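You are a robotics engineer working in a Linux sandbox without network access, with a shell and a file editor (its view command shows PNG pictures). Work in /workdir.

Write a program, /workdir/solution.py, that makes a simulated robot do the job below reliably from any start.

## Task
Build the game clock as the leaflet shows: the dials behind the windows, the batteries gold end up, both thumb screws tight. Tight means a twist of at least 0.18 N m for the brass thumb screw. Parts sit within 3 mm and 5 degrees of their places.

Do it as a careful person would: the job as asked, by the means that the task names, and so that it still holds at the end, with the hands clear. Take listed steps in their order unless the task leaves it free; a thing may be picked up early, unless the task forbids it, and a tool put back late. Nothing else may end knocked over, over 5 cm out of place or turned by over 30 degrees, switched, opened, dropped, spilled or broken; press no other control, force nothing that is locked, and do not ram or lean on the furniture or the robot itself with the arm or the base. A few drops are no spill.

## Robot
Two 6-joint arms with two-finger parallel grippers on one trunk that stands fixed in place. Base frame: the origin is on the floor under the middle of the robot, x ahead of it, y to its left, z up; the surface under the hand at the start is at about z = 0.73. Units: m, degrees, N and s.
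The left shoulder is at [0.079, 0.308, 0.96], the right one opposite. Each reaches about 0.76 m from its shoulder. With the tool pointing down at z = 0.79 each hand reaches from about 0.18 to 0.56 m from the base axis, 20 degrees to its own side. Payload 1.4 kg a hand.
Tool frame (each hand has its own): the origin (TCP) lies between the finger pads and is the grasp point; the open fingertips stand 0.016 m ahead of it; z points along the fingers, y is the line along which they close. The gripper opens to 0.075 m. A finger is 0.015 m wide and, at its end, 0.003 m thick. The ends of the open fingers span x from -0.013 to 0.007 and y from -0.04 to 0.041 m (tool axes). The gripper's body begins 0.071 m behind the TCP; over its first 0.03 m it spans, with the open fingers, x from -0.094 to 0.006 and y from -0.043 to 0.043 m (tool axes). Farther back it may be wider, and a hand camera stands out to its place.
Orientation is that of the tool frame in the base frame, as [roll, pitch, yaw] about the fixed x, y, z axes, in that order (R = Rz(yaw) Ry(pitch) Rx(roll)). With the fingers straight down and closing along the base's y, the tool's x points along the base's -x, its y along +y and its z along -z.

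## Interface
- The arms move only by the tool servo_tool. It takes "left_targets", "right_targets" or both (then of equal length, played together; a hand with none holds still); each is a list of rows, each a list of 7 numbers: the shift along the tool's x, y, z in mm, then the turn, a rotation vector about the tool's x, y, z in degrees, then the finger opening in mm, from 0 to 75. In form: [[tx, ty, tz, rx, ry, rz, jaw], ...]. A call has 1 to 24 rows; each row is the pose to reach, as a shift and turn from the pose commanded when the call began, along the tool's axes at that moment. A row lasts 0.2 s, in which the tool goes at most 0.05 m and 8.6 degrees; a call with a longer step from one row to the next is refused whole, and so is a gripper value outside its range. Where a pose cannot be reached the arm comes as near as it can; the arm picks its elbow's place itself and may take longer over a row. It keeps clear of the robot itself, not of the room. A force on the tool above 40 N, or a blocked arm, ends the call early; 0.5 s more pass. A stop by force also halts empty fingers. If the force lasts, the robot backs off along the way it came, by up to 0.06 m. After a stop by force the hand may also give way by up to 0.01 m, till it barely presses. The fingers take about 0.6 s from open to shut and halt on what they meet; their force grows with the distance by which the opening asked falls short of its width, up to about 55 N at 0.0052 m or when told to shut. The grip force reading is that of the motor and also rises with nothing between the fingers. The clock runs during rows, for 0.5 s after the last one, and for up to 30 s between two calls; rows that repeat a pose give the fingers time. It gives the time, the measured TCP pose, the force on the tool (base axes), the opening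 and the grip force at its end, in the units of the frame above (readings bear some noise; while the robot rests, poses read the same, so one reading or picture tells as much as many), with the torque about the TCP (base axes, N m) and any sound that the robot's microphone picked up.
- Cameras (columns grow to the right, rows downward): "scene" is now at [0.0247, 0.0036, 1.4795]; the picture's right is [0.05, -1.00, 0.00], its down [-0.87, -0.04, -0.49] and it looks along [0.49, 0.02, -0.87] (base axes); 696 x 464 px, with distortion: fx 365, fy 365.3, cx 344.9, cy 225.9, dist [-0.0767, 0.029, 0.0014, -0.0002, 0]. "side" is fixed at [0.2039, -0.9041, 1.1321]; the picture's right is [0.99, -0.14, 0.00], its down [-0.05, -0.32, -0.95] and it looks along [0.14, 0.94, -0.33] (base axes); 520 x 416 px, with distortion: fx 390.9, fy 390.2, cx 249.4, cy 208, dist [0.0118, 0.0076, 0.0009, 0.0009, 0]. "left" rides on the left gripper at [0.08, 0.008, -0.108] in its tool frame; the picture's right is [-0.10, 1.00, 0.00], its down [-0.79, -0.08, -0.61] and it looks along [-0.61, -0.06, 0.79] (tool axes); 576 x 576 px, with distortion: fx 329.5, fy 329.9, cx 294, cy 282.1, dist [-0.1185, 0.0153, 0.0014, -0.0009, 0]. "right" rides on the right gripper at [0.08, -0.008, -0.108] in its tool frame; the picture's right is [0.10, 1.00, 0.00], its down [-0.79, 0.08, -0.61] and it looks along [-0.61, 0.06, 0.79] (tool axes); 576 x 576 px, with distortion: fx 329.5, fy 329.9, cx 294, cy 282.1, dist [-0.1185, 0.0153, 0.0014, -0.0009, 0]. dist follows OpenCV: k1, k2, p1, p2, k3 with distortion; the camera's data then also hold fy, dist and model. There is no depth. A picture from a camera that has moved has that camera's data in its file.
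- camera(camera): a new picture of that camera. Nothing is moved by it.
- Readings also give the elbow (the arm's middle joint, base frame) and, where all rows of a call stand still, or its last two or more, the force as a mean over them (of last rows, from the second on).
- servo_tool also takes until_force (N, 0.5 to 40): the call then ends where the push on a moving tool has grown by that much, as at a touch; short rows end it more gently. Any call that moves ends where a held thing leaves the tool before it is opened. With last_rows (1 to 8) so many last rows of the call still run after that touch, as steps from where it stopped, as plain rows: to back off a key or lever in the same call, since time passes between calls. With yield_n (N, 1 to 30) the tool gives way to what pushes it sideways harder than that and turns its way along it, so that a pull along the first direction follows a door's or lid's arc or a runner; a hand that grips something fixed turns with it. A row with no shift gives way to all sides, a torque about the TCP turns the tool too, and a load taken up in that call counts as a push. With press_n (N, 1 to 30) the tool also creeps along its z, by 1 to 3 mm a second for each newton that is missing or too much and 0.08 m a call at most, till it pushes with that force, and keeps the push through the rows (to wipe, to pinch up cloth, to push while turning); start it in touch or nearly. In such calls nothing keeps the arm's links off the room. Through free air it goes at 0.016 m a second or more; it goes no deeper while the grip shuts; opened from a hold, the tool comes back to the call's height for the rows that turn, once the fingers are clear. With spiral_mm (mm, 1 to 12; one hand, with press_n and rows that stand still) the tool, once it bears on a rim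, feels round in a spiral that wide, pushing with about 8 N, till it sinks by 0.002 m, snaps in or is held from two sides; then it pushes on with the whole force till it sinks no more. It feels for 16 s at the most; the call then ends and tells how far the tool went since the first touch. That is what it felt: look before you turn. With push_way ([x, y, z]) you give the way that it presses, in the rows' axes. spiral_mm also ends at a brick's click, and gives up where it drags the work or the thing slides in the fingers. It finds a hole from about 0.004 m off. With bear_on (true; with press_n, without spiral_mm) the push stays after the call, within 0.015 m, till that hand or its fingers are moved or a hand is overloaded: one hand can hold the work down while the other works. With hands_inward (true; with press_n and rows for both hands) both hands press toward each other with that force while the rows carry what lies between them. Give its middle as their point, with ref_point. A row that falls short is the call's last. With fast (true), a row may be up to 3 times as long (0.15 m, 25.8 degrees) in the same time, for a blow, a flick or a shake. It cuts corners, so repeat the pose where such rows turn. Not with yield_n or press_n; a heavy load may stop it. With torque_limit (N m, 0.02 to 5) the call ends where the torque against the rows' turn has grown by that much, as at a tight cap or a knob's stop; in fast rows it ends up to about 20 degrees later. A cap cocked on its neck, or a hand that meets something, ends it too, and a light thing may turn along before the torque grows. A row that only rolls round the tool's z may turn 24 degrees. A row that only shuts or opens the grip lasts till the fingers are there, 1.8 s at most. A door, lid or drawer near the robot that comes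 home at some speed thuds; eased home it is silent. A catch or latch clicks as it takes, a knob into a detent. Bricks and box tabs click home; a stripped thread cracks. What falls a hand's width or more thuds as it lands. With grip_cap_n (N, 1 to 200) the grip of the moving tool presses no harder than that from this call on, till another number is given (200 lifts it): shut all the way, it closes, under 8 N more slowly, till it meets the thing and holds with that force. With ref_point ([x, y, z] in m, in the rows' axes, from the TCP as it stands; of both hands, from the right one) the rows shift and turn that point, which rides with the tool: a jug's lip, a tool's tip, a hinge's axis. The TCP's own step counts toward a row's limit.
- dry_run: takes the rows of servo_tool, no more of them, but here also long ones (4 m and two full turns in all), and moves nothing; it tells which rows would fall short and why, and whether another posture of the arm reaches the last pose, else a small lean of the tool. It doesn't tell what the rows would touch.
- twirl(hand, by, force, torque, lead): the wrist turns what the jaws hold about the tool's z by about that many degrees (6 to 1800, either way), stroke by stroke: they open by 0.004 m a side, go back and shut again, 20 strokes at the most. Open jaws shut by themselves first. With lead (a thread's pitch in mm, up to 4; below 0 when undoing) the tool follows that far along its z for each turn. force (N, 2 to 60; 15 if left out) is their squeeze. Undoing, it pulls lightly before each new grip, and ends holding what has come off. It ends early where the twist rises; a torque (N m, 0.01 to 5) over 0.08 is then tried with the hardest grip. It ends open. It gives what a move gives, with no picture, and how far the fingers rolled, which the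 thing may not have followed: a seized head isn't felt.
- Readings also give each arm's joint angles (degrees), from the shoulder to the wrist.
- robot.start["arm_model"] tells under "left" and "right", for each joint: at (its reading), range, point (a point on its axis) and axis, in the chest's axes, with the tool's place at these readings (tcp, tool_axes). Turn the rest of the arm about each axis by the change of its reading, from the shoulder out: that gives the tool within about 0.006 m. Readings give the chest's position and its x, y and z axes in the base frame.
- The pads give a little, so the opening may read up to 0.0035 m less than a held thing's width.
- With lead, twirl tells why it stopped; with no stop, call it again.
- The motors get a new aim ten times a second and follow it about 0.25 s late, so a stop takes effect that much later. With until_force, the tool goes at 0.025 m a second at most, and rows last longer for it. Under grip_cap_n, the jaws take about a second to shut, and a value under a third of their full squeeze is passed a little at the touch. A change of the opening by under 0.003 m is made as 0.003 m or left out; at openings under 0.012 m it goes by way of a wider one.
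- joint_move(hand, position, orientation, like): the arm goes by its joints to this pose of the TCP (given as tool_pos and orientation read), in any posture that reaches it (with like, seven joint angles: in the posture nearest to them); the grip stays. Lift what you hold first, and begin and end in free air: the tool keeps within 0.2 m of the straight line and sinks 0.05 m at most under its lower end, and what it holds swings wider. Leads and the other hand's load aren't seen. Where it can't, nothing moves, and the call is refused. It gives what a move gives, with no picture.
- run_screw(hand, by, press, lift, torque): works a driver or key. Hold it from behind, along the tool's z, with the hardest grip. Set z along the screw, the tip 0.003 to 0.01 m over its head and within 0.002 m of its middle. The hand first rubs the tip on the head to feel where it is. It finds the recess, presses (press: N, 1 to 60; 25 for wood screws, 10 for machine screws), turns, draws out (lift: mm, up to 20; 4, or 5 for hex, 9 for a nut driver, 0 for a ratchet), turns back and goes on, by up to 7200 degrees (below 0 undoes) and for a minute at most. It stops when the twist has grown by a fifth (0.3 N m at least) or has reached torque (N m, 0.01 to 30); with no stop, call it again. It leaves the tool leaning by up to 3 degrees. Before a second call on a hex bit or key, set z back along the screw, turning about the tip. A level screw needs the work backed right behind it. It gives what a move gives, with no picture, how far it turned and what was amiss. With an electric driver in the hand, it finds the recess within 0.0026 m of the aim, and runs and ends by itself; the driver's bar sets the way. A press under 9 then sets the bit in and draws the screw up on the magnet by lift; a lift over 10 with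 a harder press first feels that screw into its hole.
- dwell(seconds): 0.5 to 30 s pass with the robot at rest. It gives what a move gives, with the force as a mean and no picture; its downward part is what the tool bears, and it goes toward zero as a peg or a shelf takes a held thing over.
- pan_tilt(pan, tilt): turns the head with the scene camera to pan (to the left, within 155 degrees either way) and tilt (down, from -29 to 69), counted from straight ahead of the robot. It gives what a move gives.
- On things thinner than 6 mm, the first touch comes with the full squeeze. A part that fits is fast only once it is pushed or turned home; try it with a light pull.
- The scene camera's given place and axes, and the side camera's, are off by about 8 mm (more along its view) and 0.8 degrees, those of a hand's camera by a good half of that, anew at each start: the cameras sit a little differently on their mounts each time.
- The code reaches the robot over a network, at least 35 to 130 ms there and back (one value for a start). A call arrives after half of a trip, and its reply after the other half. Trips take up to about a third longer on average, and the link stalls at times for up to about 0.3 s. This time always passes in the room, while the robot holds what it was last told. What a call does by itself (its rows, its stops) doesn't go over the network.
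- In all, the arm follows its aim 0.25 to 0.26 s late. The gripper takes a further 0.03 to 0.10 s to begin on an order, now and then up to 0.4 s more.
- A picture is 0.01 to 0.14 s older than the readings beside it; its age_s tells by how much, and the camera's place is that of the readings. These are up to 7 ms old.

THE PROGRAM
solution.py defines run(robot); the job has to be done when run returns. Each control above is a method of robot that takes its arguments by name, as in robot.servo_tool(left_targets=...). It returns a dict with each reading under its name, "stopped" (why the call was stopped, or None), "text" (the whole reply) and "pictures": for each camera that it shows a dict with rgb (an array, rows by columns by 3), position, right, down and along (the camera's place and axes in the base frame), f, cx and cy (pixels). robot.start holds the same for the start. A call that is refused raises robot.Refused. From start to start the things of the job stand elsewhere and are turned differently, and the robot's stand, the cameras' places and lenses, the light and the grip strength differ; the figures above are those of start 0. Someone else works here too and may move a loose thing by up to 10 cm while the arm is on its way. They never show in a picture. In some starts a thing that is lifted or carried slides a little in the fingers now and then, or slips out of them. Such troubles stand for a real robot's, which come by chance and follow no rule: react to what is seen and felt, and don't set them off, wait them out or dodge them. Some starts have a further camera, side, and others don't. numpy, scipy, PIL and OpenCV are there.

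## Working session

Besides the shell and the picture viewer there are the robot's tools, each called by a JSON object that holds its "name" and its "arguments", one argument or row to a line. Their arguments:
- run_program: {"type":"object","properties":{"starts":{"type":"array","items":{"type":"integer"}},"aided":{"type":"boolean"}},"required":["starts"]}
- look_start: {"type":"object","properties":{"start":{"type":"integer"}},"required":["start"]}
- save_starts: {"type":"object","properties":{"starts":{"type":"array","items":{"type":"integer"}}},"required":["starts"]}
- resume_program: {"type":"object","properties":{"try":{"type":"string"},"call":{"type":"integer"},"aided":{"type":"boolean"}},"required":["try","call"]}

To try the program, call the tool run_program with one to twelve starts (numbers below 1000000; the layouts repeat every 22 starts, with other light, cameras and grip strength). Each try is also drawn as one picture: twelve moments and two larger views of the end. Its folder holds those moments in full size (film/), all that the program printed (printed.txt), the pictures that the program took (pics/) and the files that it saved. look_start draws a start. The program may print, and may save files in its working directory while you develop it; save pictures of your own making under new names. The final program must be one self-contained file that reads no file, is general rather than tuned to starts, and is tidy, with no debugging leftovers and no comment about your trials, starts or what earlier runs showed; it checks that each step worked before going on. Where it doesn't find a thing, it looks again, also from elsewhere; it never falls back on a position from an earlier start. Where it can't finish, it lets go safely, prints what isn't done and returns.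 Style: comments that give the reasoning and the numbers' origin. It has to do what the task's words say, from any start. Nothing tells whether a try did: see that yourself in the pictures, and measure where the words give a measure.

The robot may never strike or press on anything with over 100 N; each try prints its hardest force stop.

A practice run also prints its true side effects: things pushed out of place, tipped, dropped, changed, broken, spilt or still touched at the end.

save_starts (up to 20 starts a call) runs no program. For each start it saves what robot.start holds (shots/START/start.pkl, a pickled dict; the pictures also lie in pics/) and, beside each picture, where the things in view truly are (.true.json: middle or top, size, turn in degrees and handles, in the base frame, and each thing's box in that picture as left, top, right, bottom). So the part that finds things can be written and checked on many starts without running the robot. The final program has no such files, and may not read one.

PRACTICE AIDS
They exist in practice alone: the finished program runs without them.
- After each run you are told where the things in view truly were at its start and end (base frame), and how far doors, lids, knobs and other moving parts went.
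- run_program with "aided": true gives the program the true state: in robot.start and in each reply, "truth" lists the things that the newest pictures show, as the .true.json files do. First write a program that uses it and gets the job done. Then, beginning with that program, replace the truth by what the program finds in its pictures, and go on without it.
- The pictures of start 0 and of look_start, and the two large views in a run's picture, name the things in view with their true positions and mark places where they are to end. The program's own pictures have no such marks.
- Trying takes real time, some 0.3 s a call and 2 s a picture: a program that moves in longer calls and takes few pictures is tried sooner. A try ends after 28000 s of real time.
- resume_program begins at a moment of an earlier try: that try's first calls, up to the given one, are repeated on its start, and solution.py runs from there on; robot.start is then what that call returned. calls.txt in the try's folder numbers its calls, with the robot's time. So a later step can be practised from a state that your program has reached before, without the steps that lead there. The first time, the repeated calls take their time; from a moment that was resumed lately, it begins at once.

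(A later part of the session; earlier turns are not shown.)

{"name": "run_program", "arguments": {
  "starts": [218,219,220,221,222,223,224,225,226,227,228,229]
}}

```text
start 218: the program ran to its end; ended at 1378 s after 693 calls; force stops 0; side effects: none; picture: runs/054_start218/film.png
truly, at the start (base frame, m): wooden clock case middle [0.597, -0.03, 0.782], turned 67.0 degrees; clear dial pane middle [0.581, 0.313, 0.778], turned -61.0 degrees; clock movement middle [0.503, 0.145, 0.768], turned -101.0 degrees; blue battery middle [0.376, 0.238, 0.755], turned 66.0 degrees; black clock plunger middle [0.671, 0.135, 0.75], turned -125.0 degrees; clock movement middle [0.482, -0.311, 0.768], turned 84.0 degrees; blue battery middle [0.556, -0.283, 0.755], turned 69.0 degrees; white clock plunger middle [0.394, -0.163, 0.75], turned 89.0 degrees; orange rocker bar middle [0.483, -0.119, 0.734], turned -96.0 degrees; wooden clock top middle [0.699, -0.276, 0.745], turned -164.0 degrees; brass thumb screw middle [0.581, 0.178, 0.739], turned 17.0 degrees; brass thumb screw middle [0.421, -0.097, 0.739], turned -66.0 degrees; small parts holder middle [0.41, -0.28, 0.741], turned -90.0 degrees; rocker rest middle [0.445, 0.02, 0.736], turned -90.0 degrees; small parts holder middle [0.412, 0.197, 0.741], turned -91.0 degrees; pane holder middle [0.582, 0.313, 0.74], turned -61.0 degrees
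truly, at the end (base frame, m): wooden clock case middle [0.363, -0.022, 0.782], turned 90.0 degrees; clear dial pane middle [0.391, -0.022, 0.785], turned -90.0 degrees; clock movement middle [0.374, 0.02, 0.784], turned 90.0 degrees; blue battery middle [0.343, 0.021, 0.801], turned 79.0 degrees; black clock plunger middle [0.362, -0.065, 0.85], turned -105.0 degrees; clock movement middle [0.374, -0.065, 0.784], turned 91.0 degrees; blue battery middle [0.343, -0.065, 0.801], turned 55.0 degrees; white clock plunger middle [0.362, 0.021, 0.85], turned 95.0 degrees; orange rocker bar middle [0.363, -0.023, 0.826], turned -91.0 degrees; wooden clock top middle [0.362, -0.022, 0.843], turned -90.0 degrees; brass thumb screw middle [0.363, 0.073, 0.841], turned -174.0 degrees; brass thumb screw middle [0.362, -0.117, 0.841], turned 163.0 degrees; small parts holder middle [0.41, -0.28, 0.741], turned -90.0 degrees; small parts holder middle [0.412, 0.197, 0.741], turned -91.0 degrees
1x the white plunger is not where it was. | 2x the case is not where it was. | 1x The clock is built; its screws took over 0.27 and 0.26 N m.

start 219: the program ran to its end; ended at 1236 s after 640 calls; force stops 0; side effects: none; picture: runs/054_start219/film.png
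truly, at the start (base frame, m): wooden clock case middle [0.536, 0.331, 0.782], turned 155.0 degrees; clear dial pane middle [0.561, 0.601, 0.778], turned -91.0 degrees; clock movement middle [0.326, 0.76, 0.768], turned -69.0 degrees; blue battery middle [0.645, 0.455, 0.755], turned 123.0 degrees; black clock plunger middle [0.457, 0.467, 0.75], turned 78.0 degrees; clock movement middle [0.287, 0.248, 0.768], turned 84.0 degrees; blue battery middle [0.505, -0.146, 0.755], turned 30.0 degrees; white clock plunger middle [0.568, 0.195, 0.75], turned 62.0 degrees; orange rocker bar middle [0.314, 0.444, 0.734], turned 40.0 degrees; wooden clock top middle [0.424, 0.038, 0.745], turned -88.0 degrees; brass thumb screw middle [0.518, 0.454, 0.739], turned 15.0 degrees; brass thumb screw middle [0.357, 0.214, 0.739], turned -121.0 degrees; small parts holder middle [0.31, 0.02, 0.741], turned -90.0 degrees; small parts holder middle [0.31, 0.62, 0.741], turned -90.0 degrees; rocker rest middle [0.345, 0.32, 0.736], turned -90.0 degrees; pane holder middle [0.561, 0.601, 0.74], turned -91.0 degrees
truly, at the end (base frame, m): wooden clock case middle [0.459, 0.32, 0.782], turned 119.0 degrees; clear dial pane middle [0.483, 0.333, 0.785], turned 119.0 degrees; clock movement middle [0.447, 0.362, 0.784], turned 120.0 degrees; black clock plunger middle [0.48, 0.282, 0.85], turned -40.0 degrees; clock movement middle [0.49, 0.288, 0.784], turned 119.0 degrees; blue battery middle [0.463, 0.272, 0.801], turned 82.0 degrees; white clock plunger middle [0.438, 0.357, 0.85], turned 89.0 degrees; orange rocker bar middle [0.459, 0.319, 0.826], turned -61.0 degrees; wooden clock top middle [0.459, 0.319, 0.843], turned -61.0 degrees; brass thumb screw middle [0.506, 0.237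, 0.841], turned -142.0 degrees; brass thumb screw middle [0.413, 0.402, 0.841], turned 79.0 degrees; small parts holder middle [0.31, 0.62, 0.741], turned -90.0 degrees; rocker rest middle [0.345, 0.32, 0.736], turned -90.0 degrees
1x The clock is built; its screws took over 0.25 and 0.24 N m.

start 220: the program ran to its end; ended at 1450 s after 710 calls; force stops 0; side effects: none; picture: runs/054_start220/film.png
truly, at the start (base frame, m): wooden clock case middle [0.52, -0.025, 0.782], turned -93.0 degrees; clear dial pane middle [0.498, 0.262, 0.778], turned -110.0 degrees; clock movement middle [0.393, 0.336, 0.768], turned -1.0 degrees; blue battery middle [0.491, 0.139, 0.755], turned 164.0 degrees; black clock plunger middle [0.336, 0.451, 0.75], turned -176.0 degrees; clock movement middle [0.55, -0.243, 0.768], turned 63.0 degrees; blue battery middle [0.243, -0.35, 0.755], turned -173.0 degrees; white clock plunger middle [0.35, -0.141, 0.75], turned 53.0 degrees; orange rocker bar middle [0.277, 0.116, 0.734], turned 38.0 degrees; wooden clock top middle [0.661, -0.282, 0.745], turned -98.0 degrees; brass thumb screw middle [0.382, 0.117, 0.739], turned -160.0 degrees; brass thumb screw middle [0.427, -0.243, 0.739], turned -70.0 degrees; small parts holder middle [0.31, -0.33, 0.741], turned -90.0 degrees; small parts holder middle [0.31, 0.27, 0.741], turned -90.0 degrees; pane holder middle [0.498, 0.261, 0.74], turned -110.0 degrees; rocker rest middle [0.345, -0.03, 0.736], turned -90.0 degrees
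truly, at the end (base frame, m): wooden clock case middle [0.439, -0.06, 0.782], turned -75.0 degrees; clear dial pane middle [0.411, -0.067, 0.785], turned 105.0 degrees; clock movement middle [0.416, -0.021, 0.784], turned -75.0 degrees; blue battery middle [0.491, 0.139, 0.755], turned 164.0 degrees; black clock plunger middle [0.336, 0.451, 0.75], turned -176.0 degrees; clock movement middle [0.44, -0.104, 0.784], turned -75.0 degrees; blue battery middle [0.243, -0.35, 0.755], turned -173.0 degrees; white clock plunger middle [0.35, -0.141, 0.75], turned 53.0 degrees; orange rocker bar middle [0.277, 0.116, 0.734], turned 38.0 degrees; wooden clock top middle [0.661, -0.282, 0.745], turned -98.0 degrees; brass thumb screw middle [0.382, 0.117, 0.739], turned -160.0 degrees; brass thumb screw middle [0.427, -0.243, 0.739], turned -70.0 degrees; small parts holder middle [0.31, -0.33, 0.741], turned -90.0 degrees; small parts holder middle [0.31, 0.27, 0.741], turned -90.0 degrees; pane holder middle [0.497, 0.262, 0.74], turned -110.0 degrees
1x the movement is not in its seat. | 6x not found: movement. | 1x the movement can't be made out from above it. | 1x list.remove(x): x not in list. | 1x CRASH | 1x Giving up on the movement (part 3).

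start 221: the program ran to its end; ended at 1636 s after 857 calls; force stops 0; side effects: none; picture: runs/054_start221/film.png
truly, at the start (base frame, m): wooden clock case middle [0.631, -0.053, 0.782], turned -97.0 degrees; clear dial pane middle [0.535, 0.236, 0.778], turned -95.0 degrees; clock movement middle [0.46, 0.304, 0.768], turned -105.0 degrees; blue battery middle [0.471, 0.049, 0.755], turned -71.0 degrees; black clock plunger middle [0.447, 0.503, 0.75], turned 54.0 degrees; clock movement middle [0.439, -0.462, 0.768], turned 77.0 degrees; blue battery middle [0.348, -0.138, 0.755], turned -77.0 degrees; white clock plunger middle [0.491, -0.012, 0.75], turned -121.0 degrees; orange rocker bar middle [0.54, -0.303, 0.734], turned -114.0 degrees; wooden clock top middle [0.669, -0.347, 0.745], turned -92.0 degrees; brass thumb screw middle [0.326, 0.119, 0.739], turned 149.0 degrees; brass thumb screw middle [0.4, -0.156, 0.739], turned -175.0 degrees; small parts holder middle [0.36, -0.33, 0.741], turned -90.0 degrees; small parts holder middle [0.36, 0.27, 0.741], turned -90.0 degrees; rocker rest middle [0.395, -0.03, 0.736], turned -90.0 degrees; pane holder middle [0.536, 0.236, 0.74], turned -95.0 degrees
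truly, at the end (base frame, m): wooden clock case middle [0.315, 0.038, 0.782], turned -89.0 degrees; clear dial pane middle [0.287, 0.038, 0.785], turned -89.0 degrees; clock movement middle [0.303, 0.081, 0.784], turned -89.0 degrees; blue battery middle [0.334, 0.082, 0.801], turned 52.0 degrees; black clock plunger middle [0.315, 0.082, 0.85], turned 16.0 degrees; clock movement middle [0.304, -0.005, 0.784], turned -89.0 degrees; blue battery middle [0.335, -0.004, 0.801], turned -124.0 degrees; white clock plunger middle [0.316, -0.004, 0.85], turned -96.0 degrees; orange rocker bar middle [0.315, 0.038, 0.826], turned -89.0 degrees; wooden clock top middle [0.315, 0.039, 0.843], turned -89.0 degrees; brass thumb screw middle [0.314, 0.133, 0.841], turned 102.0 degrees; brass thumb screw middle [0.317, -0.057, 0.841], turned -108.0 degrees; small parts holder middle [0.36, -0.33, 0.741], turned -90.0 degrees; small parts holder middle [0.36, 0.27, 0.741], turned -90.0 degrees
1x the hand does not get down to the battery. | 2x the screw does not go in. | 1x the case is not where it was. | 1x The clock is built; its screws took over 0.23 and 0.22 N m.

start 222: the program ran to its end; ended at 1270 s after 655 calls; force stops 0; side effects: none; picture: runs/054_start222/film.png
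truly, at the start (base frame, m): wooden clock case middle [0.491, -0.005, 0.782], turned 82.0 degrees; clear dial pane middle [0.597, 0.231, 0.778], turned -98.0 degrees; clock movement middle [0.432, 0.211, 0.768], turned 138.0 degrees; blue battery middle [0.411, 0.299, 0.755], turned -49.0 degrees; black clock plunger middle [0.28, 0.056, 0.75], turned -44.0 degrees; clock movement middle [0.594, -0.107, 0.768], turned -137.0 degrees; blue battery middle [0.358, 0.193, 0.755], turned 47.0 degrees; white clock plunger middle [0.429, -0.163, 0.75], turned 105.0 degrees; orange rocker bar middle [0.348, -0.117, 0.734], turned -144.0 degrees; wooden clock top middle [0.502, -0.321, 0.745], turned -92.0 degrees; brass thumb screw middle [0.4, 0.387, 0.739], turned -77.0 degrees; brass thumb screw middle [0.363, -0.334, 0.739], turned -150.0 degrees; small parts holder middle [0.31, -0.28, 0.741], turned -90.0 degrees; rocker rest middle [0.345, 0.02, 0.736], turned -90.0 degrees; small parts holder middle [0.31, 0.32, 0.741], turned -90.0 degrees; pane holder middle [0.598, 0.231, 0.74], turned -98.0 degrees
truly, at the end (base frame, m): wooden clock case middle [0.336, 0.121, 0.782], turned -179.0 degrees; clear dial pane middle [0.335, 0.149, 0.785], turned -179.0 degrees; clock movement middle [0.379, 0.132, 0.784], turned -179.0 degrees; blue battery middle [0.379, 0.102, 0.801], turned 141.0 degrees; black clock plunger middle [0.379, 0.122, 0.85], turned -126.0 degrees; clock movement middle [0.292, 0.132, 0.784], turned -179.0 degrees; blue battery middle [0.294, 0.101, 0.801], turned -125.0 degrees; white clock plunger middle [0.293, 0.12, 0.85], turned 113.0 degrees; orange rocker bar middle [0.336, 0.121, 0.826], turned -179.0 degrees; wooden clock top middle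 [0.337, 0.121, 0.843], turned -179.0 degrees; brass thumb screw middle [0.431, 0.122, 0.841], turned -163.0 degrees; brass thumb screw middle [0.241, 0.119, 0.841], turned -64.0 degrees; small parts holder middle [0.31, -0.28, 0.741], turned -90.0 degrees; small parts holder middle [0.31, 0.32, 0.741], turned -90.0 degrees
1x the black plunger can't be made out from above it. | 1x The clock is built; its screws took over 0.19 and 0.23 N m.

start 223: the program ran to its end; ended at 1502 s after 769 calls; force stops 0; side effects: none; picture: runs/054_start223/film.png
truly, at the start (base frame, m): wooden clock case middle [0.508, 0.263, 0.782], turned -171.0 degrees; clear dial pane middle [0.525, 0.548, 0.778], turned -84.0 degrees; clock movement middle [0.214, 0.256, 0.768], turned 139.0 degrees; blue battery middle [0.263, 0.435, 0.755], turned 70.0 degrees; black clock plunger middle [0.364, 0.335, 0.75], turned 86.0 degrees; clock movement middle [0.314, -0.222, 0.768], turned -97.0 degrees; blue battery middle [0.364, 0.251, 0.755], turned -81.0 degrees; white clock plunger middle [0.213, 0.031, 0.75], turned -130.0 degrees; orange rocker bar middle [0.282, 0.126, 0.734], turned -109.0 degrees; wooden clock top middle [0.502, 0.055, 0.745], turned 52.0 degrees; brass thumb screw middle [0.343, 0.517, 0.739], turned -139.0 degrees; brass thumb screw middle [0.347, 0.009, 0.739], turned 133.0 degrees; small parts holder middle [0.26, -0.03, 0.741], turned -90.0 degrees; rocker rest middle [0.295, 0.27, 0.736], turned -90.0 degrees; small parts holder middle [0.26, 0.57, 0.741], turned -90.0 degrees; pane holder middle [0.526, 0.548, 0.74], turned -84.0 degrees
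truly, at the end (base frame, m): wooden clock case middle [0.446, 0.202, 0.782], turned 62.0 degrees; clear dial pane middle [0.47, 0.188, 0.785], turned -118.0 degrees; clock movement middle [0.435, 0.158, 0.784], turned 62.0 degrees; blue battery middle [0.449, 0.248, 0.801], turned -19.0 degrees; black clock plunger middle [0.425, 0.163, 0.85], turned -89.0 degrees; clock movement middle [0.476, 0.234, 0.784], turned 62.0 degrees; blue battery middle [0.408, 0.173, 0.801], turned 172.0 degrees; white clock plunger middle [0.465, 0.239, 0.85], turned -7.0 degrees; orange rocker bar middle [0.446, 0.201, 0.826], turned -119.0 degrees; wooden clock top middle [0.445, 0.201, 0.843], turned -118.0 degrees; brass thumb screw middle [0.401, 0.118, 0.841], turned 104.0 degrees; brass thumb screw middle [0.491, 0.285, 0.841], turned 85.0 degrees; small parts holder middle [0.26, 0.57, 0.741], turned -90.0 degrees; rocker rest middle [0.295, 0.27, 0.736], turned -90.0 degrees
1x the left arm was stopped: stopped in row 8 (left hand): the held thing left the t | 1x The case was dropped. | 4x the left arm was stopped: out of reach. | 1x the screw lies otherwise than it seemed. | 1x the case is not where it was. | 1x the screw does not look right in the fingers. | 1x The clock is built; its screws took over 0.23 and 0.22 N m.

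start 224: the program ran to its end; ended at 832 s after 424 calls; force stops 0; side effects: none; picture: runs/054_start224/film.png
truly, at the start (base frame, m): wooden clock case middle [0.49, 0.108, 0.782], turned -91.0 degrees; clear dial pane middle [0.512, 0.359, 0.778], turned -95.0 degrees; clock movement middle [0.32, 0.229, 0.768], turned -27.0 degrees; blue battery middle [0.249, 0.305, 0.755], turned -123.0 degrees; black clock plunger middle [0.581, 0.224, 0.75], turned -90.0 degrees; clock movement middle [0.589, -0.026, 0.768], turned -131.0 degrees; blue battery middle [0.56, 0.104, 0.755], turned -31.0 degrees; white clock plunger middle [0.401, -0.19, 0.75], turned 169.0 degrees; orange rocker bar middle [0.277, 0.084, 0.734], turned 117.0 degrees; wooden clock top middle [0.509, -0.229, 0.745], turned -90.0 degrees; brass thumb screw middle [0.405, 0.265, 0.739], turned 79.0 degrees; brass thumb screw middle [0.605, -0.164, 0.739], turned -30.0 degrees; rocker rest middle [0.345, 0.07, 0.736], turned -90.0 degrees; small parts holder middle [0.31, -0.23, 0.741], turned -90.0 degrees; small parts holder middle [0.31, 0.37, 0.741], turned -90.0 degrees; pane holder middle [0.513, 0.359, 0.74], turned -95.0 degrees
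truly, at the end (base frame, m): wooden clock case middle [0.336, -0.054, 0.782], turned 180.0 degrees; clear dial pane middle [0.336, -0.026, 0.785], turned 180.0 degrees; clock movement middle [0.32, 0.229, 0.768], turned -27.0 degrees; blue battery middle [0.249, 0.305, 0.755], turned -123.0 degrees; black clock plunger middle [0.581, 0.224, 0.75], turned -90.0 degrees; clock movement middle [0.589, -0.026, 0.768], turned -131.0 degrees; blue battery middle [0.56, 0.104, 0.755], turned -31.0 degrees; white clock plunger middle [0.401, -0.19, 0.75], turned 169.0 degrees; orange rocker bar middle [0.277, 0.084, 0.734], turned 117.0 degrees; wooden clock top middle [0.509, -0.229, 0.745], turned -90.0 degrees; brass thumb screw middle [0.405, 0.265, 0.739], turned 79.0 degrees; brass thumb screw middle [0.605, -0.164, 0.739], turned -30.0 degrees; small parts holder middle [0.31, 0.37, 0.741], turned -90.0 degrees; small parts holder middle [0.31, -0.23, 0.741], turned -90.0 degrees
1x the left arm was stopped: stopped in row 5 (left hand): the held thing left the t | 1x The pane was dropped. | 4x not found: pane. | 1x Giving up on the pane (part 1).

start 225: the program ran to its end; ended at 1647 s after 842 calls; force stops 0; side effects: none; picture: runs/054_start225/film.png
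truly, at the start (base frame, m): wooden clock case middle [0.561, 0.127, 0.782], turned 104.0 degrees; clear dial pane middle [0.623, 0.365, 0.778], turned -92.0 degrees; clock movement middle [0.433, 0.594, 0.768], turned -3.0 degrees; blue battery middle [0.505, 0.269, 0.755], turned -180.0 degrees; black clock plunger middle [0.56, 0.307, 0.75], turned 124.0 degrees; clock movement middle [0.503, -0.136, 0.768], turned -43.0 degrees; blue battery middle [0.458, -0.235, 0.755], turned 179.0 degrees; white clock plunger middle [0.354, -0.03, 0.75], turned 41.0 degrees; orange rocker bar middle [0.405, 0.26, 0.734], turned -40.0 degrees; wooden clock top middle [0.731, -0.146, 0.745], turned 91.0 degrees; brass thumb screw middle [0.358, 0.397, 0.739], turned -100.0 degrees; brass thumb screw middle [0.365, -0.165, 0.739], turned -76.0 degrees; small parts holder middle [0.41, -0.18, 0.741], turned -90.0 degrees; small parts holder middle [0.41, 0.42, 0.741], turned -90.0 degrees; rocker rest middle [0.445, 0.12, 0.736], turned -90.0 degrees; pane holder middle [0.624, 0.365, 0.74], turned -92.0 degrees
truly, at the end (base frame, m): wooden clock case middle [0.472, 0.303, 0.782], turned 76.0 degrees; clear dial pane middle [0.499, 0.295, 0.785], turned -104.0 degrees; clock movement middle [0.472, 0.258, 0.784], turned 76.0 degrees; blue battery middle [0.443, 0.265, 0.801], turned 108.0 degrees; black clock plunger middle [0.461, 0.261, 0.85], turned 32.0 degrees; clock movement middle [0.493, 0.341, 0.784], turned 76.0 degrees; blue battery middle [0.463, 0.349, 0.801], turned -156.0 degrees; white clock plunger middle [0.482, 0.344, 0.85], turned 86.0 degrees; orange rocker bar middle [0.472, 0.302, 0.826], turned 76.0 degrees; wooden clock top middle [0.471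, 0.303, 0.843], turned -104.0 degrees; brass thumb screw middle [0.495, 0.395, 0.841], turned -130.0 degrees; brass thumb screw middle [0.449, 0.21, 0.841], turned 173.0 degrees; small parts holder middle [0.41, 0.42, 0.741], turned -90.0 degrees; small parts holder middle [0.411, -0.18, 0.741], turned -91.0 degrees
1x the left arm was stopped: stopped in row 11 (left hand): the held thing left the  | 1x The case was dropped. | 1x the place for the case is no longer free. | 1x the black plunger lies otherwise than it seemed. | 1x the pane is not where it was. | 1x the movement does not go in. | 1x the black plunger does not go in. | 1x The clock is built; its screws took over 0.25 and 0.22 N m.

start 226: the program ran to its end; ended at 1398 s after 729 calls; force stops 0; side effects: none; picture: runs/054_start226/film.png
truly, at the start (base frame, m): wooden clock case middle [0.54, 0.12, 0.782], turned -91.0 degrees; clear dial pane middle [0.467, 0.401, 0.778], turned -86.0 degrees; clock movement middle [0.635, 0.216, 0.768], turned -99.0 degrees; blue battery middle [0.475, 0.064, 0.759], turned -97.0 degrees; black clock plunger middle [0.316, 0.214, 0.75], turned -179.0 degrees; clock movement middle [0.47, -0.116, 0.768], turned 113.0 degrees; blue battery middle [0.548, -0.29, 0.755], turned 50.0 degrees; white clock plunger middle [0.34, -0.372, 0.75], turned 6.0 degrees; orange rocker bar middle [0.375, 0.032, 0.734], turned -53.0 degrees; wooden clock top middle [0.622, -0.158, 0.745], turned -139.0 degrees; brass thumb screw middle [0.488, 0.273, 0.739], turned 36.0 degrees; brass thumb screw middle [0.479, -0.017, 0.739], turned 18.0 degrees; small parts holder middle [0.36, 0.42, 0.741], turned -90.0 degrees; small parts holder middle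 [0.36, -0.18, 0.741], turned -90.0 degrees; pane holder middle [0.468, 0.401, 0.74], turned -86.0 degrees; rocker rest middle [0.463, 0.062, 0.736], turned -89.0 degrees
truly, at the end (base frame, m): wooden clock case middle [0.4, 0.169, 0.782], turned -163.0 degrees; clear dial pane middle [0.392, 0.196, 0.785], turned -163.0 degrees; clock movement middle [0.438, 0.193, 0.784], turned -163.0 degrees; blue battery middle [0.447, 0.163, 0.801], turned -126.0 degrees; black clock plunger middle [0.441, 0.182, 0.85], turned -175.0 degrees; clock movement middle [0.356, 0.166, 0.784], turned -163.0 degrees; blue battery middle [0.365, 0.137, 0.801], turned 80.0 degrees; white clock plunger middle [0.359, 0.156, 0.85], turned 29.0 degrees; orange rocker bar middle [0.4, 0.169, 0.826], turned 17.0 degrees; wooden clock top middle [0.4, 0.169, 0.843], turned -163.0 degrees; brass thumb screw middle [0.31, 0.14, 0.841], turned 175.0 degrees; brass thumb screw middle [0.491, 0.197, 0.841], turned 72.0 degrees; small parts holder middle [0.36, 0.42, 0.741], turned -90.0 degrees; small parts holder middle [0.36, -0.18, 0.741], turned -90.0 degrees; pane holder middle [0.467, 0.401, 0.74], turned -86.0 degrees
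1x the black plunger can't be made out from above it. | 1x the screw lies otherwise than it seemed. | 1x The clock is built; its screws took over 0.24 and 0.22 N m.

start 227: the program ran to its end; ended at 1088 s after 569 calls; force stops 0; side effects: none; picture: runs/054_start227/film.png
truly, at the start (base frame, m): wooden clock case middle [0.502, -0.073, 0.782], turned 88.0 degrees; clear dial pane middle [0.601, 0.165, 0.778], turned -100.0 degrees; clock movement middle [0.502, 0.143, 0.768], turned -144.0 degrees; blue battery middle [0.5, 0.205, 0.755], turned 158.0 degrees; black clock plunger middle [0.249, 0.252, 0.75], turned 102.0 degrees; clock movement middle [0.417, -0.492, 0.768], turned -155.0 degrees; blue battery middle [0.325, -0.211, 0.755], turned -165.0 degrees; white clock plunger middle [0.553, -0.225, 0.75], turned -8.0 degrees; orange rocker bar middle [0.38, -0.021, 0.744], turned -8.0 degrees; wooden clock top middle [0.558, -0.342, 0.745], turned 17.0 degrees; brass thumb screw middle [0.296, 0.046, 0.739], turned 63.0 degrees; brass thumb screw middle [0.372, -0.261, 0.739], turned -131.0 degrees; rocker rest middle [0.374, 0.028, 0.736], turned -75.0 degrees; small parts holder middle [0.31, -0.38, 0.741], turned -90.0 degrees; small parts holder middle [0.31, 0.22, 0.741], turned -90.0 degrees; pane holder middle [0.601, 0.165, 0.74], turned -100.0 degrees
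truly, at the end (base frame, m): wooden clock case middle [0.343, -0.137, 0.782], turned 180.0 degrees; clear dial pane middle [0.536, 0.375, 0.731], turned 9.0 degrees; clock movement middle [0.502, 0.143, 0.768], turned -144.0 degrees; blue battery middle [0.5, 0.205, 0.755], turned 158.0 degrees; black clock plunger middle [0.249, 0.252, 0.75], turned 102.0 degrees; clock movement middle [0.417, -0.492, 0.768], turned -155.0 degrees; blue battery middle [0.325, -0.211, 0.755], turned -165.0 degrees; white clock plunger middle [0.553, -0.225, 0.75], turned -8.0 degrees; orange rocker bar middle [0.38, -0.021, 0.744], turned -8.0 degrees; wooden clock top middle [0.558, -0.342, 0.745], turned 17.0 degrees; brass thumb screw middle [0.296, 0.046, 0.739], turned 63.0 degrees; brass thumb screw middle [0.372, -0.261, 0.739], turned -131.0 degrees; small parts holder middle [0.31, -0.38, 0.741], turned -90.0 degrees; small parts holder middle [0.31, 0.22, 0.741], turned -90.0 degrees
1x the case is not where it was. | 11x the pane does not go in. | 1x Giving up on the pane (part 1). | 1x something is under the pane.

start 228: the program ran to its end; ended at 1296 s after 640 calls; force stops 0; side effects: none; picture: runs/054_start228/film.png
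truly, at the start (base frame, m): wooden clock case middle [0.511, 0.194, 0.782], turned 122.0 degrees; clear dial pane middle [0.528, 0.43, 0.778], turned -87.0 degrees; clock movement middle [0.364, 0.641, 0.768], turned 87.0 degrees; blue battery middle [0.215, 0.395, 0.755], turned -110.0 degrees; black clock plunger middle [0.355, 0.554, 0.75], turned 90.0 degrees; clock movement middle [0.478, -0.291, 0.768], turned -49.0 degrees; blue battery middle [0.215, -0.172, 0.755], turned -66.0 degrees; white clock plunger middle [0.433, -0.055, 0.75], turned 79.0 degrees; orange rocker bar middle [0.329, 0.005, 0.734], turned -18.0 degrees; wooden clock top middle [0.522, -0.08, 0.745], turned -84.0 degrees; brass thumb screw middle [0.37, 0.309, 0.739], turned 111.0 degrees; brass thumb screw middle [0.232, -0.106, 0.739], turned 103.0 degrees; rocker rest middle [0.295, 0.17, 0.736], turned -90.0 degrees; small parts holder middle [0.27, -0.16, 0.741], turned -87.0 degrees; small parts holder middle [0.26, 0.47, 0.741], turned -90.0 degrees; pane holder middle [0.529, 0.43, 0.74], turned -87.0 degrees
truly, at the end (base frame, m): wooden clock case middle [0.417, 0.162, 0.782], turned 74.0 degrees; clear dial pane middle [0.444, 0.154, 0.785], turned 74.0 degrees; clock movement middle [0.416, 0.118, 0.784], turned 74.0 degrees; blue battery middle [0.387, 0.126, 0.801], turned -52.0 degrees; black clock plunger middle [0.405, 0.122, 0.85], turned 105.0 degrees; clock movement middle [0.439, 0.2, 0.784], turned 74.0 degrees; blue battery middle [0.41, 0.209, 0.801], turned 73.0 degrees; white clock plunger middle [0.429, 0.204, 0.85], turned 147.0 degrees; orange rocker bar middle [0.417, 0.162, 0.826], turned -106.0 degrees; wooden clock top middle [0.417, 0.163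, 0.843], turned -106.0 degrees; brass thumb screw middle [0.443, 0.254, 0.841], turned 70.0 degrees; brass thumb screw middle [0.391, 0.071, 0.841], turned 130.0 degrees; small parts holder middle [0.26, 0.47, 0.741], turned -90.0 degrees; small parts holder middle [0.271, -0.16, 0.741], turned -87.0 degrees; rocker rest middle [0.295, 0.17, 0.736], turned -90.0 degrees
1x the left arm was stopped: out of reach. | 1x The clock is built; its screws took over 0.22 and 0.22 N m.

start 229: the program ran to its end; ended at 578 s after 276 calls; force stops 0; side effects: gc pane is still touched; picture: runs/054_start229/film.png
truly, at the start (base frame, m): wooden clock case middle [0.621, 0.017, 0.782], turned -72.0 degrees; clear dial pane middle [0.666, 0.276, 0.778], turned -99.0 degrees; clock movement middle [0.352, 0.2, 0.768], turned 4.0 degrees; blue battery middle [0.469, 0.069, 0.755], turned -21.0 degrees; black clock plunger middle [0.521, 0.443, 0.75], turned -26.0 degrees; clock movement middle [0.328, -0.132, 0.768], turned -90.0 degrees; blue battery middle [0.472, -0.247, 0.755], turned 83.0 degrees; white clock plunger middle [0.659, -0.227, 0.75], turned -143.0 degrees; orange rocker bar middle [0.47, -0.1, 0.734], turned -99.0 degrees; wooden clock top middle [0.572, -0.222, 0.745], turned -88.0 degrees; brass thumb screw middle [0.506, 0.195, 0.739], turned -159.0 degrees; brass thumb screw middle [0.489, -0.348, 0.739], turned 49.0 degrees; small parts holder middle [0.463, 0.412, 0.741], turned -122.0 degrees; small parts holder middle [0.36, -0.28, 0.741], turned -90.0 degrees; rocker rest middle [0.395, 0.02, 0.736], turned -90.0 degrees
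truly, at the end (base frame, m): wooden clock case middle [0.322, -0.078, 0.782], turned -90.0 degrees; clear dial pane middle [0.353, 0.472, 0.955], turned -152.0 degrees; clock movement middle [0.352, 0.2, 0.768], turned 4.0 degrees; blue battery middle [0.469, 0.069, 0.755], turned -21.0 degrees; black clock plunger middle [0.521, 0.443, 0.75], turned -26.0 degrees; clock movement middle [0.44, -0.479, 0.768], turned -60.0 degrees; blue battery middle [0.472, -0.247, 0.755], turned 83.0 degrees; white clock plunger middle [0.659, -0.227, 0.75], turned -143.0 degrees; orange rocker bar middle [0.47, -0.1, 0.734], turned -99.0 degrees; wooden clock top middle [0.572, -0.222, 0.745], turned -88.0 degrees; brass thumb screw middle [0.506, 0.195, 0.739], turned -159.0 degrees; brass thumb screw middle [0.489, -0.348, 0.739], turned 49.0 degrees; small parts holder middle [0.463, 0.412, 0.741], turned -122.0 degrees; small parts holder middle [0.36, -0.28, 0.741], turned -90.0 degrees; pane holder middle [0.671, 0.274, 0.74], turned -121.0 degrees
1x the case is not where it was. | 3x the pane does not go in. | 12x there is no way to bring the pane to its place. | 1x Giving up on the pane (part 1).
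```

```bash
cd /workdir; n=$(grep -n "== the pane" runs/054_start227/log.txt | head -1| cut -d: -f1); sed -n "$((n-14)),$((n+75))p" runs/054_start227/log.txt | cut -c1-125
```

```text
facing 12.9
== choosing its place | call 66 look 18 t 134 cpu 25
site (array([ 0.34, -0.14]), 180, []) [16.7 12.1 31.2]
== moving the case | call 66 look 18 t 134 cpu 64
case right cost 0.0 0 tilt 20/20 skew 0 t 133.8
  look 0 True False [-0.1, -0.0, 0.0, -0.0, -0.0, -0.0]
  look 1 True False [-0.2, 0.0, 0.0, -0.0, -0.0, -0.0]
  look 2 True False [-0.2, 0.0, 0.0, -0.0, -0.0, 0.0]
  miss [0.2, -0.7, 1.2, 0.1, 0.2, 0.2]
  width 11.8 of 12.0, 55 N
  hold True False case True [-0.2, -0.4, 0.1, -0.0, 0.2, 0.3]
  hold True False case True [0.2, -2.9, -4.9, -1.7, -0.1, 0.2]
  down [-1.4, -2.2, 0.8, 0.6, -0.2, 0.1]
  put True [-1.7, -1.3, 0.0, -0.2, -0.0, -0.2]
== the pane (part 1) | call 90 look 24 t 205 cpu 68
pane left cost 4.6 0 tilt 50/50 skew 11 t 113.5
  look 0 False True [-0.1, 0.2, 0.1, 0.0, 0.0, 0.0]
  look 1 False True [-0.0, 0.3, 0.0, -0.0, 0.0, 0.0]
  look 2 False False [-0.0, 0.2, -0.0, -0.0, 0.0, 0.0]
  miss [-2.4, 1.6, -0.6, -0.5, -0.2, 0.3]
  miss [3.6, -3.0, 2.7, 0.6, 0.0, -0.3]
  miss [0.4, 0.1, -2.1, 0.1, 0.2, -0.5]
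  width 2.3 of 3.0, 55 N
  hold False False case True [0.0, 0.0, 0.0, 0.0, 0.0, 0.0]
  hold True False case True [-0.4, 3.7, -0.8, 2.5, -0.1, 0.4]
  hold False False case False [-0.0, 0.0, -0.0, 0.0, 0.0, 0.0]
Trouble: the case is not where it was.
== the pane (part 1) | call 124 look 31 t 266 cpu 75
pane left cost 3.7 0 tilt 14/50 skew 0 t 261.5
  hold False False case False [-0.0, 0.0, -0.0, 0.0, -0.0, 0.0]
  hold False False case True [0.0, 0.0, 0.0, 0.0, -0.0, 0.0]
  hold False False case False [-0.0, 0.0, -0.0, 0.0, -0.0, -0.0]
  thread [5.6, 5.2, 101.8, -0.1, -2.8, -0.3]
  thread [4.7, 3.9, 90.6, -0.2, -2.8, -0.2]
  thread [-2.4, 4.8, 92.0, -0.1, -2.9, -0.2]
  thread [-2.3, 4.2, 85.2, 0.1, -0.7, -0.1]
  thread [-2.6, 3.6, 86.8, 1.3, 0.0, -0.1]
  peck 0 mouth 92.0 drop 23.4 [-1.7, 5.2, 89.2, 1.0, -0.1, -0.1]
  peck 1 mouth 92.0 drop 23.4 [-2.9, 3.7, 91.2, 0.4, 0.2, -0.3]
  hold False False case False [-0.0, 0.0, -0.0, 0.0, 0.0, -0.0]
  peck 2 mouth 92.0 drop 23.4 [-4.0, 1.3, 91.8, 0.1, 0.5, -0.1]
  peck 3 mouth 92.0 drop 23.4 [-2.7, 3.1, 91.7, 0.4, 0.3, 0.0]
  peck 4 mouth 92.0 drop 23.4 [-2.6, 3.6, 91.6, 0.2, 0.5, -0.4]
  peck 5 mouth 92.0 drop 23.4 [-3.3, 4.3, 90.2, 0.7, 0.8, -0.2]
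  hold False False case False [0.0, 0.0, 0.0, 0.0, -0.0, 0.0]
  peck 6 mouth 92.0 drop 23.4 [-3.0, 4.0, 89.2, 0.7, 0.4, -0.1]
  peck 7 mouth 92.0 drop 23.4 [-3.3, 4.0, 88.0, 0.9, 0.4, 0.2]
  peck 8 mouth 92.0 drop 23.4 [-1.1, 4.9, 85.5, 1.0, 0.7, 0.3]
  hold False False case False [0.0, 0.0, 0.0, 0.0, -0.0, 0.0]
  peck 9 mouth 92.0 drop 23.4 [-0.5, 2.9, 84.5, 0.8, 0.1, 0.1]
  hold False False case False [0.0, -0.0, -0.0, -0.0, -0.0, -0.0]
  peck 10 mouth 92.0 drop 23.4 [-2.1, 3.6, 82.3, 1.0, 0.4, -0.2]
  hold False False case False [-0.0, -0.0, -0.0, -0.0, 0.0, -0.0]
  peck 11 mouth 92.0 drop 23.4 [-1.7, 4.0, 81.9, 0.8, 0.3, -0.2]
  peck 12 mouth 92.0 drop 23.4 [-3.8, 4.8, 79.1, 1.2, 0.5, -0.4]
  hold False False case False [0.0, 0.0, 0.0, 0.0, -0.0, 0.0]
  peck 13 mouth 92.0 drop 23.4 [-0.6, 5.4, 77.9, 1.4, 0.4, -0.0]
  hold False False case False [-0.0, 0.0, 0.0, 0.0, 0.0, 0.0]
  peck 14 mouth 92.0 drop 23.4 [-2.3, 2.9, 77.2, 1.2, 0.2, 0.7]
  peck 15 mouth 92.0 drop 23.4 [-5.3, 3.0, 73.7, 1.2, 0.9, 0.3]
  hold False False case False [0.0, -0.0, 0.0, -0.0, -0.0, -0.0]
  peck 16 mouth 92.0 drop 23.4 [-0.8, 5.8, 71.5, 1.4, 0.6, -0.4]
  hold False False case False [-0.0, -0.0, 0.0, -0.0, -0.0, 0.0]
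  peck 17 mouth 92.0 drop 23.4 [-3.9, 3.7, 68.9, 1.4, 0.6, -0.4]
  hold False False case False [0.0, -0.0, 0.0, -0.0, -0.0, -0.0]
Trouble: the pane does not go in.
== the pane (part 1) | call 175 look 45 t 356 cpu 89
pane left cost 5.1 0 tilt 14/50 skew 0 t 351.2
  hold False False case False [-0.0, -0.0, -0.0, -0.0, 0.0, 0.0]
  hold False False case True [0.0, 0.0, 0.0, 0.0, -0.0, 0.0]
  hold False False case False [-0.0, -0.0, -0.0, -0.0, 0.0, -0.0]
  thread [5.0, 5.9, 103.4, 0.1, -2.6, -0.4]
  thread [4.0, 3.2, 90.0, -0.2, -2.9, -0.1]
  thread [-5.7, 5.5, 93.3, 0.4, -2.6, 0.1]
  thread [-5.1, 3.6, 83.5, 0.1, -0.2, 0.3]
  thread [-3.6, 3.0, 85.0, 0.9, 0.2, 0.2]
  peck 0 mouth 92.0 drop 23.4 [-4.2, 4.1, 89.5, 0.6, 0.2, 0.2]
  peck 1 mouth 92.0 drop 23.4 [-2.4, 3.2, 81.7, 0.5, 0.2, -0.1]
  peck 2 mouth 92.0 drop 23.4 [-3.7, 3.3, 68.5, 0.5, 0.3, -0.0]
  peck 3 mouth 92.0 drop 23.4 [-4.8, 4.9, 65.1, 0.7, 0.8, -0.3]
  peck 4 mouth 92.0 drop 23.4 [-4.3, 3.0, 65.0, 0.7, 0.2, 0.4]
  hold False False case False [0.0, -0.0, 0.0, -0.0, 0.0, -0.0]
  peck 5 mouth 92.0 drop 23.4 [-2.6, 3.9, 65.3, 0.7, 0.1, 0.2]
  peck 6 mouth 92.0 drop 23.4 [-2.3, 4.6, 65.2, 0.7, 0.3, -0.2]
  peck 7 mouth 92.0 drop 23.4 [-5.4, 3.5, 63.7, 0.8, 0.6, -0.1]
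  hold False False case False [0.0, 0.0, 0.0, -0.0, -0.0, 0.0]
  peck 8 mouth 92.0 drop 23.4 [-3.4, 5.7, 61.7, 1.2, 0.7, -0.2]
  hold False False case False [0.0, 0.0, 0.0, -0.0, 0.0, 0.0]
  peck 9 mouth 92.0 drop 23.4 [-3.6, 3.3, 61.3, 1.2, 0.4, 0.2]
  peck 10 mouth 92.0 drop 23.4 [-4.0, 3.7, 59.7, 1.3, 0.6, 0.3]
```

```bash
cd /workdir; n=$(grep -n "== the pane" runs/054_start229/log.txt | head -1| cut -d: -f1); sed -n "$((n-3)),$((n+105))p" runs/054_start229/log.txt | cut -c1-125
```

```text
  hold True False case True [-0.2, 0.1, -0.1, 0.0, 0.0, 0.0]
  down [2.1, -8.1, -1.7, 1.5, 0.2, -1.2]
  put True [-1.2, -9.8, -0.0, -0.0, -0.0, -0.2]
== the pane (part 1) | call 114 look 30 t 230 cpu 47
pane left cost 7.8 0 tilt 70/70 skew 22 t 229.8
  look 0 False True [0.0, 0.0, 0.0, 0.0, 0.0, 0.0]
  look 1 False False [0.0, 0.0, 0.0, 0.0, 0.0, 0.0]
  look 2 True False [-0.0, -0.3, 0.1, -0.1, -0.0, 0.1]
  miss [-0.3, -1.6, -0.0, 0.1, -0.1, -0.5]
  width 1.9 of 3.0, 60 N
  hold True False case False [-1.9, -0.3, -0.2, 0.1, 1.2, -0.1]
  anchor [1.9, 0.4, 0.7, 0.0, 0.1, -0.2]
  hold True False case True [-1.1, 0.1, -0.1, 0.0, 0.6, 0.0]
  hold True False case False [-0.7, 0.0, -0.0, -0.0, 0.3, -0.0]
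Trouble: the case is not where it was.
  anchor [2.2, -0.4, 0.6, 0.0, 0.0, 0.0]
== the pane (part 1) | call 141 look 37 t 281 cpu 54
pane left cost 4.6 0 tilt 14/70 skew 0 t 275.9
  anchor [-0.8, 0.9, -2.4, -0.1, -0.2, -0.2]
  anchor [1.8, 0.3, 1.1, 0.0, 0.1, -0.0]
  hold True False case True [-1.1, 0.0, -0.1, -0.0, 0.6, -0.0]
  hold True False case True [-0.4, 0.0, 0.0, 0.0, 0.3, -0.0]
  thread [4.9, 2.2, 99.9, -0.2, -3.0, -0.2]
  thread [3.0, 4.3, 90.9, -0.3, -2.9, 0.1]
  thread [-5.1, 3.2, 89.0, -0.4, -2.8, 0.3]
  thread [-4.0, 8.9, 86.9, 0.4, 0.0, 0.5]
  thread [-1.2, -0.0, 86.7, 0.5, -0.2, 0.4]
  peck 0 mouth 92.0 drop 23.4 [3.3, 1.6, 86.9, 0.5, -0.4, -0.0]
  peck 1 mouth 92.0 drop 23.4 [9.3, 4.0, 83.8, 2.4, -2.3, -1.1]
  peck 2 mouth 92.0 drop 23.4 [3.6, 5.2, 84.9, 2.1, -1.3, -0.2]
  hold True False case False [-0.7, -0.0, 0.1, -0.0, 0.5, -0.0]
  peck 3 mouth 92.0 drop 23.4 [1.4, 1.1, 84.2, 1.6, -1.3, -0.3]
  peck 4 mouth 92.0 drop 23.4 [0.7, 3.3, 84.5, 1.6, -1.0, 0.2]
  peck 5 mouth 92.0 drop 23.4 [-0.0, 1.1, 84.0, 2.3, -1.3, -0.7]
  peck 6 mouth 92.0 drop 23.4 [0.8, 0.2, 84.0, 1.7, -1.3, -0.1]
  hold True False case False [-0.7, 0.0, 0.1, 0.0, 0.5, -0.0]
  peck 7 mouth 92.0 drop 23.4 [-1.3, -0.1, 83.6, 1.5, -1.1, -0.2]
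  peck 8 mouth 92.0 drop 23.4 [-2.1, 1.7, 83.6, 1.5, -1.1, 0.7]
  peck 9 mouth 92.0 drop 23.4 [0.1, 1.8, 83.6, 2.0, -1.2, 0.7]
  peck 10 mouth 92.0 drop 23.4 [-0.6, 2.3, 83.6, 2.6, -1.4, -0.1]
Trouble: the pane does not go in.
  anchor [1.4, -1.0, 2.0, 0.1, 0.0, -0.1]
== the pane (part 1) | call 175 look 42 t 347 cpu 60
pane left cost 6.0 0 tilt 12/70 skew 0 t 342.2
  hold True False case True [-0.8, 0.0, 0.1, 0.0, 0.4, -0.0]
  hold True False case False [-0.8, 0.0, 0.1, 0.0, 0.4, 0.0]
  thread [5.9, 1.7, 100.7, -0.0, -3.1, -0.4]
  thread [4.0, 3.9, 90.4, -0.3, -2.9, -0.2]
  thread [-4.9, 2.6, 88.5, -0.4, -2.7, -0.1]
  thread [-5.1, 9.6, 86.7, 0.5, 0.2, 0.6]
  thread [-2.9, 0.1, 85.9, 0.4, 0.1, 0.7]
  peck 0 mouth 92.0 drop 23.4 [0.4, 2.9, 88.5, 0.7, -0.4, 0.1]
  peck 1 mouth 92.0 drop 23.4 [-1.1, 0.9, 84.2, 1.1, -0.4, -0.1]
  peck 2 mouth 92.0 drop 23.4 [5.8, 2.1, 81.4, 2.5, -2.5, -1.0]
  peck 3 mouth 92.0 drop 23.4 [-0.3, 4.1, 82.5, 2.2, -1.3, -0.2]
  hold True False case False [-0.6, 0.0, 0.1, -0.0, 0.3, -0.0]
  peck 4 mouth 92.0 drop 23.4 [-1.4, 1.3, 82.4, 1.8, -1.2, -0.0]
  peck 5 mouth 92.0 drop 23.4 [-1.8, 0.8, 82.5, 1.7, -1.2, -0.2]
  peck 6 mouth 92.0 drop 23.4 [-2.2, 1.2, 82.0, 1.8, -1.4, -0.3]
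  peck 7 mouth 92.0 drop 23.4 [-2.3, 2.6, 82.3, 1.9, -1.2, 0.1]
  hold True False case True [-0.7, 0.0, 0.1, 0.0, 0.4, -0.0]
  peck 8 mouth 92.0 drop 23.4 [-3.8, 0.8, 82.9, 1.8, -1.1, 0.0]
  peck 9 mouth 92.0 drop 23.4 [-2.0, 1.3, 82.4, 2.2, -1.3, 0.7]
  peck 10 mouth 92.0 drop 23.4 [0.1, 0.5, 82.8, 1.9, -1.2, 0.3]
  peck 11 mouth 92.0 drop 23.4 [-3.4, 1.5, 82.9, 2.7, -1.2, -0.1]
Trouble: the pane does not go in.
== the pane (part 1) | call 210 look 47 t 415 cpu 65
pane left cost 5.5 0 tilt 11/70 skew 0 t 410.3
  hold True False case False [-0.8, -0.0, 0.1, -0.0, 0.3, -0.0]
  hold True False case True [-1.1, -0.0, 0.2, -0.1, 0.4, -0.1]
  hold True False case False [-0.9, 0.0, 0.2, 0.0, 0.4, 0.0]
  thread [-2.4, 5.5, 101.6, 0.1, 2.9, 0.1]
  thread [-3.3, 5.5, 89.6, 0.6, 2.9, 0.2]
  thread [4.6, 5.0, 91.3, -0.0, 3.3, 0.2]
  thread [3.5, 1.6, 84.7, -0.0, 0.3, -0.3]
  thread [0.7, 0.2, 85.5, 0.3, 0.1, 0.6]
  peck 0 mouth 92.0 drop 23.4 [1.6, -0.5, 84.7, 0.6, -0.3, -0.3]
  peck 1 mouth 92.0 drop 23.4 [5.6, 3.4, 81.3, 2.0, -1.9, -0.8]
  peck 2 mouth 92.0 drop 23.4 [3.5, 3.7, 81.4, 2.0, -1.3, -0.2]
  hold True True case False [-0.7, 0.0, 0.1, 0.0, 0.3, -0.0]
  peck 3 mouth 92.0 drop 23.4 [2.0, 2.2, 81.4, 1.7, -1.2, -0.0]
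  peck 4 mouth 92.0 drop 23.4 [1.1, 3.0, 81.1, 2.3, -1.3, 0.1]
  peck 5 mouth 92.0 drop 23.4 [-0.2, -0.7, 81.2, 1.8, -1.2, -0.2]
  peck 6 mouth 92.0 drop 23.4 [0.3, 2.2, 81.0, 1.7, -1.2, 0.4]
  hold True True case False [-0.4, 0.1, 0.1, 0.0, 0.2, 0.0]
  peck 7 mouth 92.0 drop 23.4 [1.1, 0.3, 81.0, 1.7, -1.3, -0.4]
  peck 8 mouth 92.0 drop 23.4 [0.5, 1.1, 81.1, 1.9, -1.3, 0.5]
  peck 9 mouth 92.0 drop 23.4 [1.0, 1.1, 81.1, 1.9, -1.3, 0.5]
  peck 10 mouth 92.0 drop 23.4 [0.4, 2.0, 81.2, 2.7, -1.5, -0.2]
  hold True True case False [-0.6, 0.0, 0.1, 0.0, 0.2, 0.0]
  peck 11 mouth 92.0 drop 23.4 [-0.9, 0.8, 80.9, 2.3, -1.1, 0.6]
Trouble: the pane does not go in.
== the pane (part 1) | call 251 look 54 t 489 cpu 71
Trouble: there is no way to bring the pane to its place.
== choosing its place | call 251 look 54 t 489 cpu 72
site (array([ 0.32, -0.08]), -90, []) [1054.2 1052.2 1052.2]
== moving the case | call 251 look 54 t 489 cpu 91
case right cost 0.0 0 tilt 10/10 skew 0 t 489.1
  look 0 True False [0.0, 0.0, -0.0, -0.0, -0.0, -0.0]
  look 1 True False [0.1, 0.1, -0.1, -0.0, -0.0, 0.0]
  look 2 True False [0.1, 0.1, -0.1, -0.0, -0.0, 0.0]
  miss [-0.7, 0.7, -0.4, -0.0, -0.1, 0.1]
  width 11.8 of 12.0, 60 N
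  hold True False case True [-0.1, 0.6, 0.4, -0.1, 0.1, -0.1]
  hold True False case True [0.0, 0.0, -0.0, 0.0, 0.0, -0.0]
  down [-0.8, 1.3, -0.4, -0.2, -0.4, -0.0]
  put True [-1.4, 1.2, 0.0, -0.0, 0.0, 0.0]
== the pane (part 1) | call 273 look 60 t 539 cpu 94
Trouble: there is no way to bring the pane to its place.
```

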